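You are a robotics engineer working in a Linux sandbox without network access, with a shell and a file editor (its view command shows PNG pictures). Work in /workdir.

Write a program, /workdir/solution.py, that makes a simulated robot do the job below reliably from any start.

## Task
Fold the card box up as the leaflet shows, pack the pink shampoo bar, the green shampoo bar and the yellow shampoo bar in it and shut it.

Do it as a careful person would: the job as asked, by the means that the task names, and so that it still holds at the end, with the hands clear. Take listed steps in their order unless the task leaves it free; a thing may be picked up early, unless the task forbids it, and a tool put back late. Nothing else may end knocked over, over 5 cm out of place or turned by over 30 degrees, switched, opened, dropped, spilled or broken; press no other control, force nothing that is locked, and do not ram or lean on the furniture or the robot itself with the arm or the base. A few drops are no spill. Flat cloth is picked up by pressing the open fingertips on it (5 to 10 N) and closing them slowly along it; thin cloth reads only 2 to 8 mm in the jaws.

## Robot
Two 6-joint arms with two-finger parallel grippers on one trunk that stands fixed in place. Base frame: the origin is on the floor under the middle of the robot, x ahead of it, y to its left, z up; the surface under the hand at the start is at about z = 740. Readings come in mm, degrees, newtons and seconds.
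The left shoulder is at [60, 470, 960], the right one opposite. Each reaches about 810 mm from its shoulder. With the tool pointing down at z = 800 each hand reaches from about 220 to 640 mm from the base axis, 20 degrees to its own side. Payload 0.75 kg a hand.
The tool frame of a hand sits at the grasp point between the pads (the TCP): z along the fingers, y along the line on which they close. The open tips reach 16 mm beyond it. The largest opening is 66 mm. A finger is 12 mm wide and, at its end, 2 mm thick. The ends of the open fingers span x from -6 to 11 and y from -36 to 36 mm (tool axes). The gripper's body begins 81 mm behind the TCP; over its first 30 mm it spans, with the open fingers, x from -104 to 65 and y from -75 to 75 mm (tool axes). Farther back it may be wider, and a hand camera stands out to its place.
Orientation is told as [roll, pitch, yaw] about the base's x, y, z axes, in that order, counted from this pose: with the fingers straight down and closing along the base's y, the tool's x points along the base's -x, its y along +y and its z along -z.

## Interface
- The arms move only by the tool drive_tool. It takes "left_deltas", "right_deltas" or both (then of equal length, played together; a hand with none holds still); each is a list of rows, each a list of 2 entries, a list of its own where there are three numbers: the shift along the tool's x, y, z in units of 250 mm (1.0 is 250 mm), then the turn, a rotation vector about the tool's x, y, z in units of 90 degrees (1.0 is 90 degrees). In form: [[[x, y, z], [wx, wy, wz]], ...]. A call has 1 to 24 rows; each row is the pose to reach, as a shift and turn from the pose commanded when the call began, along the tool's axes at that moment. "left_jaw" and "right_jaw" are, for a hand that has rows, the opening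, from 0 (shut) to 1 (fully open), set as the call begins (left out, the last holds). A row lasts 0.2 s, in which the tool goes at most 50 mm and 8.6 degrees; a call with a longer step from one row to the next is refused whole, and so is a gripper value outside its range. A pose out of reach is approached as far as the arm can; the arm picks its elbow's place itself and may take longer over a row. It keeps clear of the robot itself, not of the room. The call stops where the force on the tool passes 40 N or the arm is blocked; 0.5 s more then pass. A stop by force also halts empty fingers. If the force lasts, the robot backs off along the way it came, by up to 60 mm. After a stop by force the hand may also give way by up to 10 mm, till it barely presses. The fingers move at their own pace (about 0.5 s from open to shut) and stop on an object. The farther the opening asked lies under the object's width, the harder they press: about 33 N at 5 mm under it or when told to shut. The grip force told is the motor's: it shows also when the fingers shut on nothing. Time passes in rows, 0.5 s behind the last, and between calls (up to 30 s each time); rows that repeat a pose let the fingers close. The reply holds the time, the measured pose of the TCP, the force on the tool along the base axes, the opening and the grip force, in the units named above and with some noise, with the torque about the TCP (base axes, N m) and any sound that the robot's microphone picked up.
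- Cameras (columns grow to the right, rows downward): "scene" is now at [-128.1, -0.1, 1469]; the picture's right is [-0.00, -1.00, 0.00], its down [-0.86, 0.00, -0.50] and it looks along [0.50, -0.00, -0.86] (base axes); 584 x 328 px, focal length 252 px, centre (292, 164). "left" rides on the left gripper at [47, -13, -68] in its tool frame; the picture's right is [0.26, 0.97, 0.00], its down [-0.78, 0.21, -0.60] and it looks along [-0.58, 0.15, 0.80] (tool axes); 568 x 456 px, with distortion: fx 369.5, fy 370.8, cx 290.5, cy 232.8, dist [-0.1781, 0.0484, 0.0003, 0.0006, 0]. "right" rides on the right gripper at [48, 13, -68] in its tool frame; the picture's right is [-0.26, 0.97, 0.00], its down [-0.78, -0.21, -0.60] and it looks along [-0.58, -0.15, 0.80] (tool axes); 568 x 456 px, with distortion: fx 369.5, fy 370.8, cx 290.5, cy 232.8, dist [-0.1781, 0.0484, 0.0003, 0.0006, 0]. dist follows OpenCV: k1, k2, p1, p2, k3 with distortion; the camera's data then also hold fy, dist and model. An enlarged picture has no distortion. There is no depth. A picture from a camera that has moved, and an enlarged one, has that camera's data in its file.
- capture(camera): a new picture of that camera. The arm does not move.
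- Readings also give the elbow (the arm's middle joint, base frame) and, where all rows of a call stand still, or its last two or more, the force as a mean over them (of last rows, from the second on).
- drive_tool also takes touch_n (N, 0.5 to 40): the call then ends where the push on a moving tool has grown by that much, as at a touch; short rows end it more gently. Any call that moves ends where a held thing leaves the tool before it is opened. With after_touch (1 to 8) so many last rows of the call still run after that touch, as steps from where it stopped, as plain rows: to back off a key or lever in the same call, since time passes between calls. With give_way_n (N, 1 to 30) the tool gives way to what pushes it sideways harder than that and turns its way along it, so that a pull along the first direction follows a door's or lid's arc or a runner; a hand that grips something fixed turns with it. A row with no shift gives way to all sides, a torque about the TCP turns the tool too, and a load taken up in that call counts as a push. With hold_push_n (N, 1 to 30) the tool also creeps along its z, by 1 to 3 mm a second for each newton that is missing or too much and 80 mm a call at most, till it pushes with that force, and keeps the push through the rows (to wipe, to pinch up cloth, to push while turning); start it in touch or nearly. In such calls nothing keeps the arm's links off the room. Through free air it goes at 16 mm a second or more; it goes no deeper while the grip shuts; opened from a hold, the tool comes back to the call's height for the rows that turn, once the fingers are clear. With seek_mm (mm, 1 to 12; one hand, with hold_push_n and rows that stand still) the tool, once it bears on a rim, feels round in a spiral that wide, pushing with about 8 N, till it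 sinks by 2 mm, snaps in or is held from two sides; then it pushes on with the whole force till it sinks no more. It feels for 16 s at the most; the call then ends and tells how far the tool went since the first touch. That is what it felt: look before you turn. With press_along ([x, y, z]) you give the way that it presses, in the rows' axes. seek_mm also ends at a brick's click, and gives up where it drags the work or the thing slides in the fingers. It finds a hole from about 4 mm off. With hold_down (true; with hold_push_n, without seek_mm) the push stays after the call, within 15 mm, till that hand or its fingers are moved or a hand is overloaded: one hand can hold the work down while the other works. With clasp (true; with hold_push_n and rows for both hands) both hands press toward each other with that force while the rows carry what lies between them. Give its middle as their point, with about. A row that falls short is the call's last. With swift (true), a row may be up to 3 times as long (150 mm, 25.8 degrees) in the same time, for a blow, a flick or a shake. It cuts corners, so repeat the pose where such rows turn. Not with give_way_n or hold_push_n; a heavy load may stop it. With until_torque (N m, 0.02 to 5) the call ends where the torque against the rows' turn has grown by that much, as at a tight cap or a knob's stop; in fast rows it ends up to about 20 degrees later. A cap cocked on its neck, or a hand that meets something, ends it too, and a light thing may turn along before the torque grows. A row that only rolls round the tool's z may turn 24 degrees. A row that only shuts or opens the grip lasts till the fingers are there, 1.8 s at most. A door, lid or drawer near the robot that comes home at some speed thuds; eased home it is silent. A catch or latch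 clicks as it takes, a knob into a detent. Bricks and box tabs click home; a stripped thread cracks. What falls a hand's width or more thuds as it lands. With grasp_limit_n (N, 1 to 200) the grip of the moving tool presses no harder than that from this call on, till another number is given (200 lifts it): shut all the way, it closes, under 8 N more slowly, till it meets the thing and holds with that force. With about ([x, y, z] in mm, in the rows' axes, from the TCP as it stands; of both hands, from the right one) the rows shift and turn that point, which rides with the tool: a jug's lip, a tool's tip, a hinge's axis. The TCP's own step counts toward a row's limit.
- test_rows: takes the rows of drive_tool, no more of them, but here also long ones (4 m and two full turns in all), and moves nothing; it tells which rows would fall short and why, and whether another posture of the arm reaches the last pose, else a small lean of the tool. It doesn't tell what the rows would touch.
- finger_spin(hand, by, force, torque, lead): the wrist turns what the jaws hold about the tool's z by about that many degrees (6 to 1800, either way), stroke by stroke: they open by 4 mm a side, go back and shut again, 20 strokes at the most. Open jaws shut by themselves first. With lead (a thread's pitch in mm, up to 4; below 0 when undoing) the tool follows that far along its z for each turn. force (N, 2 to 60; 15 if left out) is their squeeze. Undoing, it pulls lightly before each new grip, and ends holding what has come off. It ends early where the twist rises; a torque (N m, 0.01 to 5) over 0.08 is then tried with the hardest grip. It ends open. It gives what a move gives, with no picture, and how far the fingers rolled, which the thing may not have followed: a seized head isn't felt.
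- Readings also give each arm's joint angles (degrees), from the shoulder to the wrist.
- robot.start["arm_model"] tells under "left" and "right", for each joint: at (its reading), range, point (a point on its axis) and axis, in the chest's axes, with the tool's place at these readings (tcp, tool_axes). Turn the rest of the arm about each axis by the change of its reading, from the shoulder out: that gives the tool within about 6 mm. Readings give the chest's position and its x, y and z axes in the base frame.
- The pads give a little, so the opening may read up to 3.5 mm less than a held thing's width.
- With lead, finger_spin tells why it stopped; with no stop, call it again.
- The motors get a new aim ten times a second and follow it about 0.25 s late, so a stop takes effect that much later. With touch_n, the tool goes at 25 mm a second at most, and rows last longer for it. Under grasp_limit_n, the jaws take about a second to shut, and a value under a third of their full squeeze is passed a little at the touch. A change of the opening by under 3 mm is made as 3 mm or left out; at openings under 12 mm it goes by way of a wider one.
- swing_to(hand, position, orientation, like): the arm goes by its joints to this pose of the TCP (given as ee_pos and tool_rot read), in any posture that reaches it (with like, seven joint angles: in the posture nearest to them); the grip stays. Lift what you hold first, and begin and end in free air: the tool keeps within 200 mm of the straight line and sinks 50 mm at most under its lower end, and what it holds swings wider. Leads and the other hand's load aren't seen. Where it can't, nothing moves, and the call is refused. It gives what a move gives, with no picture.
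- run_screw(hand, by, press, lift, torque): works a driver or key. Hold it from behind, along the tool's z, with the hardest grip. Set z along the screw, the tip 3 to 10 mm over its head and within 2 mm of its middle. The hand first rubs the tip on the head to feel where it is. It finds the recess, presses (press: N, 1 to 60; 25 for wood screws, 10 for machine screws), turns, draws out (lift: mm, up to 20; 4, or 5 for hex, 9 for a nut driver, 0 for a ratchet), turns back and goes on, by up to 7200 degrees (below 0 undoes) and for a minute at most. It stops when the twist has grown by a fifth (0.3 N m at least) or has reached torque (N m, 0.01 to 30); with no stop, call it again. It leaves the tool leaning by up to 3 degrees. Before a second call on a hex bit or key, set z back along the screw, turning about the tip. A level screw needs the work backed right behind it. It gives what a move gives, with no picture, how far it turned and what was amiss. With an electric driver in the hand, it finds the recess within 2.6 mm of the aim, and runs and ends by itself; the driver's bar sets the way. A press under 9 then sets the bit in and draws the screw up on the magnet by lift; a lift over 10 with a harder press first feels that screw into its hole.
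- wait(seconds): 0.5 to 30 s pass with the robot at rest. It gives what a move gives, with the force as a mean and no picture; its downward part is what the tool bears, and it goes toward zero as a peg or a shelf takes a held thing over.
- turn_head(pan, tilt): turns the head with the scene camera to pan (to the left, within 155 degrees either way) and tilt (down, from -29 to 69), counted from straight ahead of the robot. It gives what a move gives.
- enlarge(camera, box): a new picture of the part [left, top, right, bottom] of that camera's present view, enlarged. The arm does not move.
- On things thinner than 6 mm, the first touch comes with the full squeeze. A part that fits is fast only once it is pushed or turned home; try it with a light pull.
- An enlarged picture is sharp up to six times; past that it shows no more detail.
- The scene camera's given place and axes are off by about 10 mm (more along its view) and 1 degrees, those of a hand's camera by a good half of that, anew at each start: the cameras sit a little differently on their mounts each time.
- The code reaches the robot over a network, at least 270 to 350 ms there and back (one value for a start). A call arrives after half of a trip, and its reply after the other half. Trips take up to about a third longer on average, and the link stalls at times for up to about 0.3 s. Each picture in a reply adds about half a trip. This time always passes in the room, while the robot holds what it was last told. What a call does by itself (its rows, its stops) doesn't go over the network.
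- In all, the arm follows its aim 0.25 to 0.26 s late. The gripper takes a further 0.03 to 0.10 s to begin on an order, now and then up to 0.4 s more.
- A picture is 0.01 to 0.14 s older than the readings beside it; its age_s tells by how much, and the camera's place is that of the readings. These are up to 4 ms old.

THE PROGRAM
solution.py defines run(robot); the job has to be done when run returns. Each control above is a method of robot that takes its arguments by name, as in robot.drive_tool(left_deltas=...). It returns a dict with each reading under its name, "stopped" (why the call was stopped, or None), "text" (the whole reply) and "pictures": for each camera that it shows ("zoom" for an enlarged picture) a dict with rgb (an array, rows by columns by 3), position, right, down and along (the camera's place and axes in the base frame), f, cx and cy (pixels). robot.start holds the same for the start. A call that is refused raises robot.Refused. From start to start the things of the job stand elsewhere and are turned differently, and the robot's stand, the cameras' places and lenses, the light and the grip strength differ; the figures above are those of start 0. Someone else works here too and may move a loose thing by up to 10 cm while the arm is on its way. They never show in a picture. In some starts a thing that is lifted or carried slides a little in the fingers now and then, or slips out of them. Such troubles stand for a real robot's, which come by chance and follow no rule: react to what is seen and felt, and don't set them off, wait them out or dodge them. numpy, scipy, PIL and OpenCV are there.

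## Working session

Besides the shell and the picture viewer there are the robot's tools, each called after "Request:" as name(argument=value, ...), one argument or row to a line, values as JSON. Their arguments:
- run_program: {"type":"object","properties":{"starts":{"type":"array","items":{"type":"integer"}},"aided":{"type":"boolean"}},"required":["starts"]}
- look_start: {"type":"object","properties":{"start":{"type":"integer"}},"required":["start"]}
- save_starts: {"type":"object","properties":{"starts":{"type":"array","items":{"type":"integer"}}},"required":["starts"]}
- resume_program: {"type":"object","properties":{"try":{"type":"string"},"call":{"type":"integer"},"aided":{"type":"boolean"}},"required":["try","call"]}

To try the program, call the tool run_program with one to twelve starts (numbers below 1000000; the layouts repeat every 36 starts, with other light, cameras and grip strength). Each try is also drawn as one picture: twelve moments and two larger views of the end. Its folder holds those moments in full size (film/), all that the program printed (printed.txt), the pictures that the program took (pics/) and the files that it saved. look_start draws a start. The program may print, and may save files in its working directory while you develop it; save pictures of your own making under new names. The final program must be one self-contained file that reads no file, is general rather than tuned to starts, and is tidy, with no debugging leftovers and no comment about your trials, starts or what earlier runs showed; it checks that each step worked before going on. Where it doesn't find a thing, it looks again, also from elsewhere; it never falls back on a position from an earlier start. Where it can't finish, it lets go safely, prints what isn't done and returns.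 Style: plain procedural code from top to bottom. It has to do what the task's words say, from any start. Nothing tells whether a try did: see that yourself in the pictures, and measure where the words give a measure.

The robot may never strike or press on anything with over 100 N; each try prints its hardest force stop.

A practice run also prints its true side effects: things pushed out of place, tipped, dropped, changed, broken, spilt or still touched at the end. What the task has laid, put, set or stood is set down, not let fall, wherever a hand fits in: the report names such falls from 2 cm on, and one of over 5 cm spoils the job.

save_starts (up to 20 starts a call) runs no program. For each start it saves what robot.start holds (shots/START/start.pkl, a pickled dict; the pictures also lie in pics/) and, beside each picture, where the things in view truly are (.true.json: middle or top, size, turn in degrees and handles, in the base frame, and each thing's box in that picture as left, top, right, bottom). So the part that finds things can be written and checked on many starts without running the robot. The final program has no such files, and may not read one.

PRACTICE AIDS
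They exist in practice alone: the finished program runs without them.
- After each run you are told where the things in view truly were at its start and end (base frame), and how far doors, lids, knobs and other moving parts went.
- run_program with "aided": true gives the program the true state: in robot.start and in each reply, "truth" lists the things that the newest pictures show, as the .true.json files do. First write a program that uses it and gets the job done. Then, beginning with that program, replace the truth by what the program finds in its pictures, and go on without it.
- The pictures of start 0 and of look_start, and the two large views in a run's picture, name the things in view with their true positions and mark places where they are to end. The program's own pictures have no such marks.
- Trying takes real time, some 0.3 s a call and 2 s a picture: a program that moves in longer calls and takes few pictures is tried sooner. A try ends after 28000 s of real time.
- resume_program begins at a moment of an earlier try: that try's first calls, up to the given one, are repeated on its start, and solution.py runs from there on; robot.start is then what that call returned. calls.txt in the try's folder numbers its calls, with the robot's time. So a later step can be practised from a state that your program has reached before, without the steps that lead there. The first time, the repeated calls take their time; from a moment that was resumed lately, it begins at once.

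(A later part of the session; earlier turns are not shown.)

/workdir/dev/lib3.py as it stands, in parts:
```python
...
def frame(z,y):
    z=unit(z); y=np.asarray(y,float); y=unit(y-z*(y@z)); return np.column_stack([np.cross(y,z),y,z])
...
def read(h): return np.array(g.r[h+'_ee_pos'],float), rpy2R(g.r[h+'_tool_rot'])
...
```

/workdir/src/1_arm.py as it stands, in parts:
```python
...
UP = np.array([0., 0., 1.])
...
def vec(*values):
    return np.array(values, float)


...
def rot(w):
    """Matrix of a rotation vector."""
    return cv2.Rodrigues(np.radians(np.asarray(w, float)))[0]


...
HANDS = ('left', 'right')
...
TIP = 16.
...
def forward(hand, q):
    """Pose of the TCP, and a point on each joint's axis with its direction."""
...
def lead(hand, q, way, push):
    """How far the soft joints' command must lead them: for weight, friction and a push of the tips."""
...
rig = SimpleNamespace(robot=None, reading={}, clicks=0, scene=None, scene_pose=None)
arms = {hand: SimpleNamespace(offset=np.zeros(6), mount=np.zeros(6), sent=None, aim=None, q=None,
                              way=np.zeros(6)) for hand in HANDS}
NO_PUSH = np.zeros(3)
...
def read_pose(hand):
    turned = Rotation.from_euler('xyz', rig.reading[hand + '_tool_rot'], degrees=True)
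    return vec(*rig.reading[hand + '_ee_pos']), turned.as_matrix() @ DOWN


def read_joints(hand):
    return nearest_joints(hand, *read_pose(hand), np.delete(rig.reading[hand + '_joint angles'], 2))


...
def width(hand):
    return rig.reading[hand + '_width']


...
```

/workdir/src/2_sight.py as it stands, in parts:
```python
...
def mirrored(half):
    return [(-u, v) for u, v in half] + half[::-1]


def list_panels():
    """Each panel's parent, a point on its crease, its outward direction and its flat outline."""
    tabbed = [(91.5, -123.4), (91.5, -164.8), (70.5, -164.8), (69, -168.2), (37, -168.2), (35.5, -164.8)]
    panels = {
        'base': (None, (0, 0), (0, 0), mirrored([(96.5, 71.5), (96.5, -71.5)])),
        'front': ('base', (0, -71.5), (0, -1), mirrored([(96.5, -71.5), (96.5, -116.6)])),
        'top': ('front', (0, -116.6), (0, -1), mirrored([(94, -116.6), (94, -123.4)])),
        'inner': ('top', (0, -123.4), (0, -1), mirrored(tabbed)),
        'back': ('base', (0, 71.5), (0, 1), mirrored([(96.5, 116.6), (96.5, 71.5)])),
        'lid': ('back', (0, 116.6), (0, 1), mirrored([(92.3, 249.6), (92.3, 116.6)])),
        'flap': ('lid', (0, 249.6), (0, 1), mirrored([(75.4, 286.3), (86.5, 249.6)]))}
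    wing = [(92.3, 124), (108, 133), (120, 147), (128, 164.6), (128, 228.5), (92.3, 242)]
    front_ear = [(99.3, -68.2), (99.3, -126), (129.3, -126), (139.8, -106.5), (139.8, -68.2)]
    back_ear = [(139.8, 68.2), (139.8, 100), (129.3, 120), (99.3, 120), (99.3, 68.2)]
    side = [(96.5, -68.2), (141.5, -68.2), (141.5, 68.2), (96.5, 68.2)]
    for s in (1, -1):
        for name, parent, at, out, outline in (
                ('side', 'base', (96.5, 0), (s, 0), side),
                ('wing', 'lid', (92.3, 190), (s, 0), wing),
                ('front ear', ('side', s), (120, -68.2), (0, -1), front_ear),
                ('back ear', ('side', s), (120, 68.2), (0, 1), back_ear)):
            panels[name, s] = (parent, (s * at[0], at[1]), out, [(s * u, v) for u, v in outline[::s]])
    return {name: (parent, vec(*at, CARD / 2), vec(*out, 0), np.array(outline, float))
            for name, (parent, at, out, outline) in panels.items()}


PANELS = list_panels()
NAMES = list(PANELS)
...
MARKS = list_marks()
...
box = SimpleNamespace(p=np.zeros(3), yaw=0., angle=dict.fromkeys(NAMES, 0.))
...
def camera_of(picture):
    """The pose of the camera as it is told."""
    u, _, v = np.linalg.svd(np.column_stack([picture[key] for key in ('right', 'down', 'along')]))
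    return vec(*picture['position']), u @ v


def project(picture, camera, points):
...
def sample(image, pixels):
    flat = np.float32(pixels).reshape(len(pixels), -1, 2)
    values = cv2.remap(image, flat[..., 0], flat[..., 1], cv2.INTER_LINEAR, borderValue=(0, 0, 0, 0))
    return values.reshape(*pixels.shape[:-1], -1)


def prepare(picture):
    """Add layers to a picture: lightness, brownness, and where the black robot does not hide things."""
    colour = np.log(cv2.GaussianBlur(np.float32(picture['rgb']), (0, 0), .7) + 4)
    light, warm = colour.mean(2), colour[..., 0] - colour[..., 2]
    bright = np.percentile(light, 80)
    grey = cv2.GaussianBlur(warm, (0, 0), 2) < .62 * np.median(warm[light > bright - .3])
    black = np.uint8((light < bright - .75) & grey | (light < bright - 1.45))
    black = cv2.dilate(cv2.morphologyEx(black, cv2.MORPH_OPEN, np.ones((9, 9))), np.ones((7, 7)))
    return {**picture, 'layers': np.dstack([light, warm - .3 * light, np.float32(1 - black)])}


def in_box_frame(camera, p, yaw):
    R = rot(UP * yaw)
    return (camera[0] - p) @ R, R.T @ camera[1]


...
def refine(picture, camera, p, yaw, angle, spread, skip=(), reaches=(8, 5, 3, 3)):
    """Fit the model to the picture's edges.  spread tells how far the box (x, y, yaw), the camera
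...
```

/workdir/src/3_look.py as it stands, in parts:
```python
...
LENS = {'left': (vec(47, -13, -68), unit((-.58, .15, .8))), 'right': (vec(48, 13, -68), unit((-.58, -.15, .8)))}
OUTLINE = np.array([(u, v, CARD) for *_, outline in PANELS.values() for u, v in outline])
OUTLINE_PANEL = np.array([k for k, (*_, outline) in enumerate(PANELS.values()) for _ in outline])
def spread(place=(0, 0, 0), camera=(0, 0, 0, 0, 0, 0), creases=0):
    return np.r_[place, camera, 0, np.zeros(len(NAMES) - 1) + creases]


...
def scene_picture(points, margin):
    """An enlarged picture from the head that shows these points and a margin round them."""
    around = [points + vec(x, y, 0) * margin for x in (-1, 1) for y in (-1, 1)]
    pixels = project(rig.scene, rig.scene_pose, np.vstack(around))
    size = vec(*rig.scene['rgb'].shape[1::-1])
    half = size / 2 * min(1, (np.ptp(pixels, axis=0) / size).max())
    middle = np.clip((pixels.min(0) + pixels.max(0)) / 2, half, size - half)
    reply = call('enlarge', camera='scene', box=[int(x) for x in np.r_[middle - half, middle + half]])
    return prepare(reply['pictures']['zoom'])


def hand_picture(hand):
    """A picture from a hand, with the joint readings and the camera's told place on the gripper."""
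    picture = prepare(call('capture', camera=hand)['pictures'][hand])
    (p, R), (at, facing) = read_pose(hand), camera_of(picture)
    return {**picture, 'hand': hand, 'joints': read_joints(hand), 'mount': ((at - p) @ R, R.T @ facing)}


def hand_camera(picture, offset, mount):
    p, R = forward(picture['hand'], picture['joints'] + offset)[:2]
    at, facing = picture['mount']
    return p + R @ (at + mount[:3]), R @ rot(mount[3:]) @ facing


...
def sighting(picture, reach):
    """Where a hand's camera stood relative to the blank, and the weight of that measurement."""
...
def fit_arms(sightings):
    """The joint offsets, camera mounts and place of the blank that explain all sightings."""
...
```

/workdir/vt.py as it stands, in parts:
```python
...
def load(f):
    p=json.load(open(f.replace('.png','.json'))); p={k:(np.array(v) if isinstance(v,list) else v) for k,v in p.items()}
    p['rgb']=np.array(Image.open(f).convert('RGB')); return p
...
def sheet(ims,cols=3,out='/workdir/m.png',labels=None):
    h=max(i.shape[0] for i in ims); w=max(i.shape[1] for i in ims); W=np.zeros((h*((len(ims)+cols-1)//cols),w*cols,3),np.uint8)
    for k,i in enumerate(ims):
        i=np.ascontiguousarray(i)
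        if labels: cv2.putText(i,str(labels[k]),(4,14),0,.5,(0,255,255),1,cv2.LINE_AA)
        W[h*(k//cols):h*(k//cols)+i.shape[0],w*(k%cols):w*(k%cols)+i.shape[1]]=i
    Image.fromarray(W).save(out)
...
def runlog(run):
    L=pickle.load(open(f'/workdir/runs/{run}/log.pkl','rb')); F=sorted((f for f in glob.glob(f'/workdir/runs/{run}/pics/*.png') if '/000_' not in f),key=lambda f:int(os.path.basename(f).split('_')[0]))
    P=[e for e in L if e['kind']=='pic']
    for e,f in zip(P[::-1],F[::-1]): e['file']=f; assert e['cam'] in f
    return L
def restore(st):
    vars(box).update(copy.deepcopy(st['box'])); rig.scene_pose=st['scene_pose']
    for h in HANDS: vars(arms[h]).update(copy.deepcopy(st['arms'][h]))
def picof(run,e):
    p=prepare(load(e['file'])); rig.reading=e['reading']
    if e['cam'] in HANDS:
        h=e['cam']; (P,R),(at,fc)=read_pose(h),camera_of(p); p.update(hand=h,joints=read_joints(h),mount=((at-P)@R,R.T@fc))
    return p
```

View /workdir/m.png

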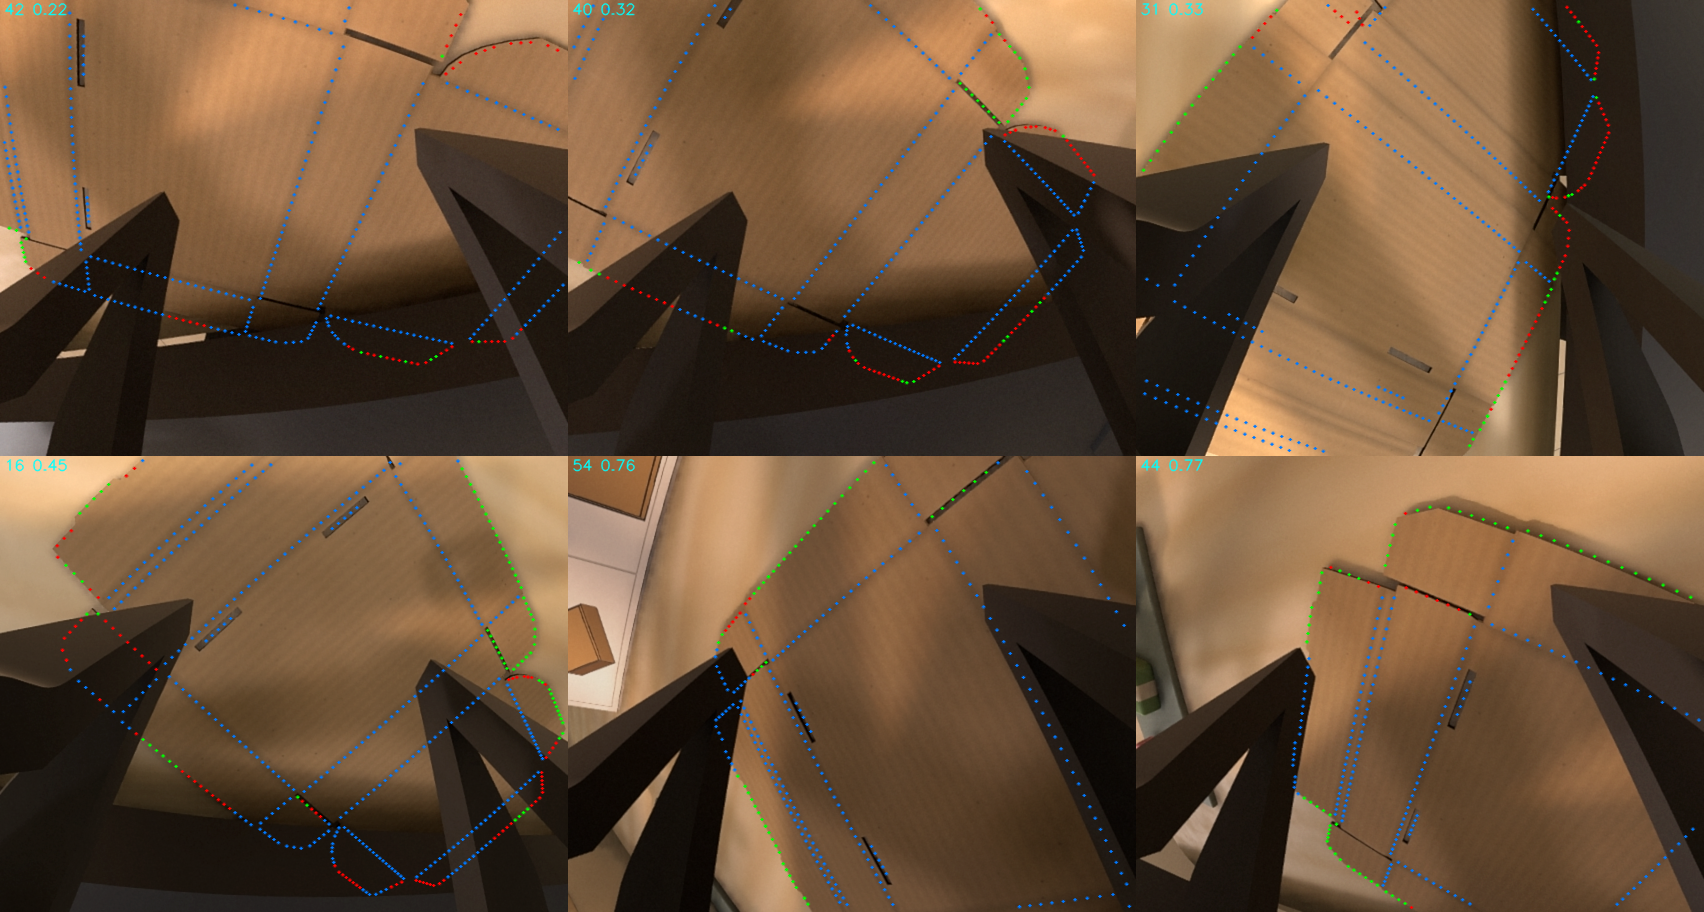

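```bash
cd /workdir && python3 - <<'E'
s=open('src/2_sight.py').read()
a=s.index('def prepare(picture):'); b=s.index('def in_box_frame')
s=s[:a]+'''def rays_of(picture, pixels):
    """The directions, in the camera's axes, in which these pixels look."""
    K = np.array([[picture['f'], 0, picture['cx']], [0, picture.get('fy', picture['f']), picture['cy']], [0, 0, 1]])
    flat = cv2.undistortPoints(np.float64(pixels).reshape(-1, 1, 2), K, vec(*picture.get('dist', np.zeros(5))))
    return np.dstack([flat, np.ones(len(flat))[:, None]]).reshape(*np.shape(pixels)[:-1], 3)


def meets(camera, rays, solid):
    """Which rays meet a convex solid, given as rows (a, b, c, d) for a x + b y + c z <= d."""
    solid = np.array(solid, float)
    closing = rays @ (solid[:, :3] @ camera[1]).T + 1e-9
    distance = (solid[:, 3] - solid[:, :3] @ camera[0]) / closing
    return np.where(closing < 0, distance, 0).max(-1).clip(0) < np.where(closing > 0, distance, 1e9).min(-1)


def prepare(picture, solids):
    """Add layers to a picture: lightness, brownness, and where the robot does not hide things.
    solids are known parts of the robot, each with the camera's pose in its frame."""
    colour = np.log(cv2.GaussianBlur(np.float32(picture['rgb']), (0, 0), .7) + 4)
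    light, warm = colour.mean(2), colour[..., 0] - colour[..., 2]
    bright = np.percentile(light, 80)
    grey = cv2.GaussianBlur(warm, (0, 0), 2) < .62 * np.median(warm[light > bright - .3])
    black = np.uint8((light < bright - .75) & grey | (light < bright - 1.45))
    black = cv2.morphologyEx(black, cv2.MORPH_OPEN, np.ones((11, 11)))
    rows, columns = light.shape
    rays = rays_of(picture, np.dstack(np.meshgrid(np.arange(1.5, columns, 4), np.arange(1.5, rows, 4))))
    for camera, solid in solids:
        black |= cv2.resize(np.uint8(meets(camera, rays, solid)), (columns, rows))
    clear = 1 - cv2.dilate(black, np.ones((7, 7)))
    return {**picture, 'layers': np.dstack([light, warm - .3 * light, np.float32(clear)])}


'''+s[b:]
open('src/2_sight.py','w').write(s)
s=open('src/3_look.py').read()
s=s.replace("return prepare(reply['pictures']['zoom'])","return prepare(reply['pictures']['zoom'], [(rig.scene_pose, PLATE)])")
a=s.index('def hand_picture'); b=s.index('def hand_camera')
s=s[:a]+'''def finger(side, opening):
    """A finger's wedge in the tool frame, a little enlarged."""
    return [(0, 0, 1, TIP + 1), (1, 0, .3, 11.5), (-1, 0, .3, 11.5),
            (0, -side, -.1, -opening / 2), (0, side, .45, opening / 2 + 10.5)]


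def hand_picture(hand):
    """A picture from a hand, with the joint readings and the camera's told place on the gripper."""
    picture = call('capture', camera=hand)['pictures'][hand]
    (p, R), (at, facing), arm = read_pose(hand), camera_of(picture), arms[hand]
    picture = {**picture, 'hand': hand, 'joints': read_joints(hand), 'mount': ((at - p) @ R, R.T @ facing)}
    mount = (picture['mount'][0] + arm.mount[:3], rot(arm.mount[3:]) @ picture['mount'][1])
    return prepare(picture, [(hand_camera(picture, arm.offset, arm.mount), PLATE)]
                   + [(mount, finger(side, width(hand))) for side in (1, -1)])


'''+s[b:]
s=s.replace("OUTLINE = np","PLATE = [(1, 0, 0, 180), (0, 0, 1, 836), (0, 0, -1, -810)]\nOUTLINE = np",1)
open('src/3_look.py','w').write(s)
s=open('vt.py').read()
s=s[:s.index('def picof')]+'''def picof(run,e):
    global call
    rig.reading=e['reading']; p=load(e['file'])
    if e['cam'] in HANDS:
        call=lambda *a,**k:{'pictures':{e['cam']:p}}; return hand_picture(e['cam'])
    return prepare(p,[(rig.scene_pose,PLATE)])
'''
open('vt.py','w').write(s)
E
cat > t7.py <<'E'
from vt import *
E_={}
for run in sys.argv[1:]:
    L=runlog(run); P=[e for e in L if e['kind']=='pic']; M=[e for e in L if e['kind']=='move']
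    restore(P[-1]['state']); box.angle=dict.fromkeys(NAMES,0.); b=P[0]['T']['card box']; box.p=vec(*b['centre'][:2],740); box.yaw=b['yaw']
    pics=[picof(run,e) for e in P if e['cam'] in HANDS][-22:]
    for h in HANDS: arms[h].offset=np.zeros(6); arms[h].mount=np.zeros(6)
    for reach in (60,20):
        S=list(filter(None,(sighting(p,reach) for p in pics))); e=fit_arms(S); print(run,len(S),np.median(e).round(1),e.max().round(1),(box.p-b['centre'])[:2],end=' | ')
    print()
    pics=[picof(run,e) for e in P if e['cam'] in HANDS][-22:]; Q=[]
    for p in pics:
        s=sighting(p,20)
        if not s: Q.append(0); continue
        fit=refine(p,s[1],np.zeros(3),0,box.angle,spread(camera=(3,3,3,1,1,1)),reaches=(6,6)); m=fit.marks; Q.append(fit.quality)
        out=np.cross(MARKS.along[m.index],UP); sc=((project(p,fit.eye,m.point+out)-m.pixel)*m.normal).sum(1)
        for i,er,c in zip(m.index,fit.error,sc):
            if c>.8 and 1e-3<abs(er)<5.5: E_.setdefault(i,[]).append(-er/c)
    print(np.array(Q)*100)
key=lambda i:(MARKS.panel[i],MARKS.kind[i],*np.round(MARKS.along[i],2),round(float(np.cross(MARKS.at[i],MARKS.along[i])[2])))
for k,g in itertools.groupby(range(len(MARKS.at)),key):
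    g=list(g); v=[np.median(E_[i]) for i in g if len(E_.get(i,[]))>2]
    if v: print(NAMES[k[0]],'cut crease slot'.split()[int(k[1])],MARKS.at[g[0],:2].round(),MARKS.at[g[-1],:2].round(),np.array([np.median(x) for x in np.array_split(v,min(3,len(v)))]))
E
python3 t7.py 081_start6 081_start8 081_start19
```

```text
081_start6 17 3.4 6.7 [ 2.4 -2.3] | 081_start6 17 3.5 4.3 [ 2.9 -2.2] | 
[73.7 55.6 63.3  0.  65.  64.8 71.4 71.7 77.1  0.  81.5 57.8 61.9  0.  68.4 67.3 62.3 62.7 65.3 74.6 64.2 58.5]
081_start8 20 2.5 16.3 [3.8 1.8] | 081_start8 22 2.6 7.0 [3.1 1.5] | 
[66.1 73.5 87.8 78.3 64.8 81.4 81.  85.7 71.8 88.5 86.7 67.5 81.9 74.7 80.3 88.1 78.4 85.7 77.3 79.5 74.7 70.8]
081_start19 19 1.3 2.6 [-5.   0.7] | 081_start19 22 1.7 3.1 [-5.2  0.8] | 
[86.4 92.3 90.8 85.2 86.9 87.5 82.5 87.4 89.4 84.1 80.9 81.9 87.1 80.8 75.  85.9 72.6 83.5 86.7 85.5 82.6 72.9]
base slot [ 42. -64.] [ 64. -64.] [1.2 0.5 0. ]
base slot [-42. -64.] [-64. -64.] [-0.3 -0.5 -0.7]
front cut [  96. -112.] [ 96. -76.] [1.5 1.5 1.4]
front crease [ 92. -72.] [-92. -72.] [-0.1  0.1  0.2]
top crease [  90. -117.] [ -90. -117.] [0.2 0.6 0.4]
inner cut [ -92. -128.] [ -92. -160.] [ 0.7  0.3 -0.2]
inner cut [ -87. -165.] [ -75. -165.] [0.2 0.5 0.4]
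inner cut [ -64. -168.] [ -42. -168.] [0.1 0.  0. ]
inner cut [ -31. -165.] [  31. -165.] [0.4 0.4 0.3]
inner cut [  42. -168.] [  64. -168.] [ 0.  0. -0.]
inner cut [  75. -165.] [  87. -165.] [0.3 0.4 0.2]
inner cut [  92. -160.] [  92. -128.] [-0.2  0.3  1. ]
inner crease [  87. -123.] [ -87. -123.] [-0.1  0.1 -0.1]
back crease [-92.  72.] [92. 72.] [ 0.2  0.1 -0. ]
back cut [96. 76.] [ 96. 112.] [-0.  -0.1 -0. ]
lid crease [-88. 117.] [ 88. 117.] [ 0.  0. -0.]
flap cut [-77. 282.] [-85. 254.] [-0.2  0.   0. ]
flap crease [-82. 250.] [ 82. 250.] [1.  0.7 0.9]
flap cut [ 85. 254.] [ 77. 282.] [-0.   0.  -0.1]
flap cut [ 71. 286.] [-71. 286.] [-0.2  0.1 -0.1]
('side', 1) cut [142. -64.] [142.  64.] [-0. -0. -0.]
('side', 1) crease [96. 64.] [ 96. -64.] [-0.   0.1 -0. ]
('wing', 1) cut [ 96. 126.] [104. 131.] [0.1 0.  0. ]
('wing', 1) cut [111. 136.] [117. 144.] [ 0.  0. -0.]
('wing', 1) cut [122. 151.] [126. 161.] [-0.  0.  0.]
('wing', 1) cut [128. 169.] [128. 224.] [-0. -0. -0.]
('wing', 1) cut [124. 230.] [ 97. 240.] [-0.  -0.   0.2]
('wing', 1) crease [ 92. 238.] [ 92. 128.] [0. 0. 0.]
('front ear', 1) cut [ 99. -73.] [  99. -122.] [ 0. -0. -0.]
('front ear', 1) cut [ 104. -126.] [ 125. -126.] [-0. -0. -0.]
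('front ear', 1) cut [ 131. -122.] [ 138. -110.] [-0.  -0.1 -0.2]
('front ear', 1) cut [ 140. -102.] [140. -73.] [-0.2 -0.2 -0.1]
('front ear', 1) crease [135. -68.] [104. -68.] [-0.2 -0.1  0. ]
('back ear', 1) cut [140.  73.] [140.  96.] [-0.1 -0.1 -0.1]
('back ear', 1) cut [138. 104.] [131. 116.] [0.2 0.1 0.2]
('back ear', 1) cut [125. 120.] [104. 120.] [0.2 0.1 0. ]
('back ear', 1) cut [ 99. 116.] [99. 73.] [0.  0.1 0.2]
('back ear', 1) crease [104.  68.] [135.  68.] [0. 0. 0.]
('side', -1) cut [-142.   64.] [-142.  -64.] [-0.  0. -0.]
('side', -1) crease [-96. -64.] [-96.  64.] [0.3 0.2 0.1]
('wing', -1) cut [-97. 240.] [-124.  230.] [1.3 0.8 0.6]
('wing', -1) cut [-128.  224.] [-128.  169.] [-0. -0. -0.]
('wing', -1) cut [-126.  161.] [-122.  151.] [0. 0. 0.]
('wing', -1) cut [-117.  144.] [-111.  136.] [0.  0.7 1. ]
('wing', -1) cut [-104.  131.] [-96. 126.] [1.8 1.7 1.5]
('wing', -1) crease [-92. 128.] [-92. 238.] [0.4 0.3 0.1]
('front ear', -1) cut [-140.  -73.] [-140. -102.] [-0.  0. -0.]
('front ear', -1) cut [-138. -110.] [-131. -122.] [-0. -0. -0.]
('front ear', -1) cut [-125. -126.] [-104. -126.] [-0. -0. -0.]
('front ear', -1) cut [ -99. -122.] [-99. -73.] [-0. -0. -0.]
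('front ear', -1) crease [-104.  -68.] [-135.  -68.] [0.2 0.4 0.1]
('back ear', -1) cut [-99.  73.] [-99. 116.] [-0.  -0.1 -0.2]
('back ear', -1) cut [-104.  120.] [-125.  120.] [0.6 0.8 0.8]
('back ear', -1) cut [-131.  116.] [-138.  104.] [0.3 0.4 0.2]
('back ear', -1) cut [-140.   96.] [-140.   73.] [-0.  -0.1 -0. ]
('back ear', -1) crease [-135.   68.] [-104.   68.] [0. 0. 0.]
```

```bash
cd /workdir && cat > t8.py <<'E'
from vt import *
st=[]; k=3.4
v,u=np.meshgrid(np.arange(-175,295,1/k),np.arange(20,150,1/k))
for run in sys.argv[1:]:
    L=runlog(run); P=[e for e in L if e['kind']=='pic']
    restore(P[-1]['state']); b=P[0]['T']['card box']; box.p=vec(*b['centre'][:2],740); box.yaw=b['yaw']
    pics=[picof(run,e) for e in P if e['cam'] in HANDS][-22:]
    for h in HANDS: arms[h].offset=np.zeros(6); arms[h].mount=np.zeros(6)
    fit_arms(list(filter(None,(sighting(p,60) for p in pics))))
    for p in pics:
        s=sighting(p,20)
        if not s: continue
        for sg in (1,-1):
            X=np.dstack([u*sg,v,0*u+3]); q=project(p,s[1],X); ly=sample(p['layers'],q); d=np.linalg.norm(X-s[1][0],axis=2)
            ok=(ly[...,2]>.99)&(d<300)&(s[1][0][2]/d>.7)
            im=ly[...,0]-np.median(ly[...,0][ok]) if ok.any() else ly[...,0]
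            st.append(np.where(ok,im,np.nan).astype(np.float32))
M=np.nan_to_num(np.nanmedian(st,0)); im=np.dstack([np.uint8(np.clip(140+M*330,0,255))]*3).copy(); im2=im.copy()
for *_,o in PANELS.values(): cv2.polylines(im2,[np.int32(np.c_[(o[:,1]+175)*k,(o[:,0]-20)*k]*16)],True,(255,0,0),1,cv2.LINE_AA,4)
sheet([im,im2],1)
E
python3 t8.py 081_start19 081_start8 && echo ok
```

```text
ok
```

View /workdir/m.png

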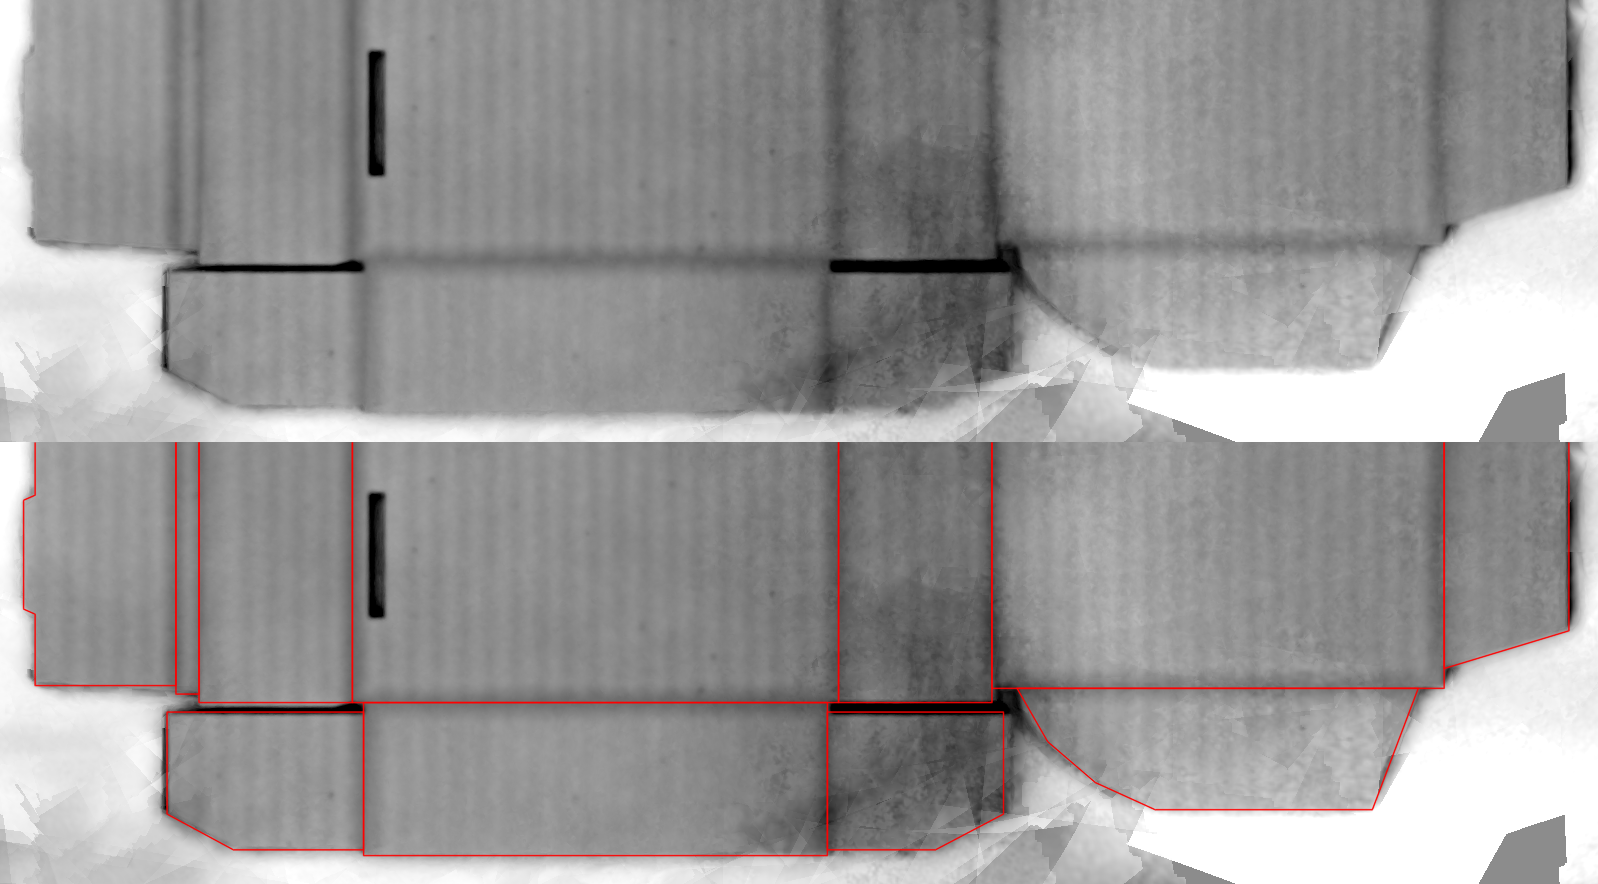

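```bash
cd /workdir && python3 - <<'E'
s=open('src/2_sight.py').read()
s=s.replace("tabbed = [(91.5, -123.4), (91.5, -164.8), (70.5, -164.8), (69, -168.2), (37, -168.2), (35.5, -164.8)]","tabbed = [(93, -123.4), (91, -165.1), (70.5, -165.1), (69, -168.2), (37, -168.2), (35.5, -165.1)]")
s=s.replace("mirrored([(96.5, -71.5), (96.5, -116.6)])","mirrored([(98, -71.5), (98, -116.6)])")
s=s.replace("wing = [(92.3, 124), (108, 133), (120, 147), (128, 164.6), (128, 228.5), (92.3, 242)]","wing = [(92.3, 123.5), (101, 124.5), (112, 133.5), (121.5, 146), (128, 164), (128, 229.6), (92.3, 242.6)]")
s=s.replace("(129.3, 120), (99.3, 120)","(129.3, 120.6), (99.3, 120.6)")
open('src/2_sight.py','w').write(s)
E
cat > t9.py <<'E'
from vt import *
np.set_printoptions(precision=2)
for run in sys.argv[1:]:
  L=runlog(run)
  for h in HANDS:
    M=[e for e in L if e['kind']=='move' and e['hand']==h and not np.any(e['push']) and e['aim'][0][2]>800]
    E=np.array([e['read']+e['offset']-e['q'] for e in M]); W=np.array([e['way'] for e in M]); S=np.array([lead(h,e['q'],np.zeros(6),NO_PUSH) for e in M])
    P=np.array([forward(h,e['read']+e['offset'])[0]-e['aim'][0] for e in M])
    C=[np.linalg.lstsq(np.c_[W[:,j],np.ones(len(M))],E[:,j],rcond=None)[0] for j in range(6)]
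    print(run,h[0],len(M),'fric err',np.array([c[0] for c in C]),'bias',np.array([c[1] for c in C]),'sd',np.array([np.std(E[:,j]-np.c_[W[:,j],np.ones(len(M))]@C[j]) for j in range(6)]),'pos',P.mean(0),P.std(0))
E
python3 t9.py 081_start6 081_start8 081_start19
```

```text
081_start6 l 25 fric err [-0.06 -0.12 -0.02  0.15  0.15 -0.18] bias [ 0.06 -0.04 -0.1   0.01  0.09  0.17] sd [0.13 0.26 0.47 0.18 0.25 0.25] pos [-0.15 -0.28  0.52] [1.2  0.9  1.36]
081_start6 r 27 fric err [-0.08  0.02 -0.02  0.16 -0.01  0.07] bias [-0.02 -0.06  0.05  0.07 -0.01 -0.05] sd [0.12 0.27 0.3  0.19 0.23 0.27] pos [-0.17 -0.1   0.16] [1.32 1.06 1.73]
081_start8 l 14 fric err [ 0.1  -0.    0.23  0.13  0.21  0.11] bias [ 0.04  0.02 -0.25 -0.02  0.12 -0.07] sd [0.16 0.2  0.25 0.12 0.21 0.2 ] pos [-0.17 -0.5   1.19] [1.46 1.08 1.23]
081_start8 r 14 fric err [-0.04 -0.01 -0.01  0.07  0.04  0.03] bias [-0.03 -0.18  0.07  0.   -0.06 -0.07] sd [0.13 0.22 0.33 0.17 0.26 0.15] pos [ 0.35 -0.07  1.06] [1.13 0.95 1.06]
081_start19 l 14 fric err [-0.   -0.02  0.1   0.14  0.06  0.01] bias [ 0.02 -0.02 -0.04  0.    0.09  0.01] sd [0.17 0.3  0.41 0.26 0.28 0.28] pos [-0.51  0.14 -0.62] [1.31 0.84 2.18]
081_start19 r 14 fric err [-0.01  0.2   0.07  0.04 -0.02 -0.14] bias [ 0.03 -0.04 -0.04 -0.07 -0.01  0.07] sd [0.11 0.24 0.19 0.25 0.14 0.36] pos [0.14 0.05 0.02] [1.05 0.88 1.88]
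```

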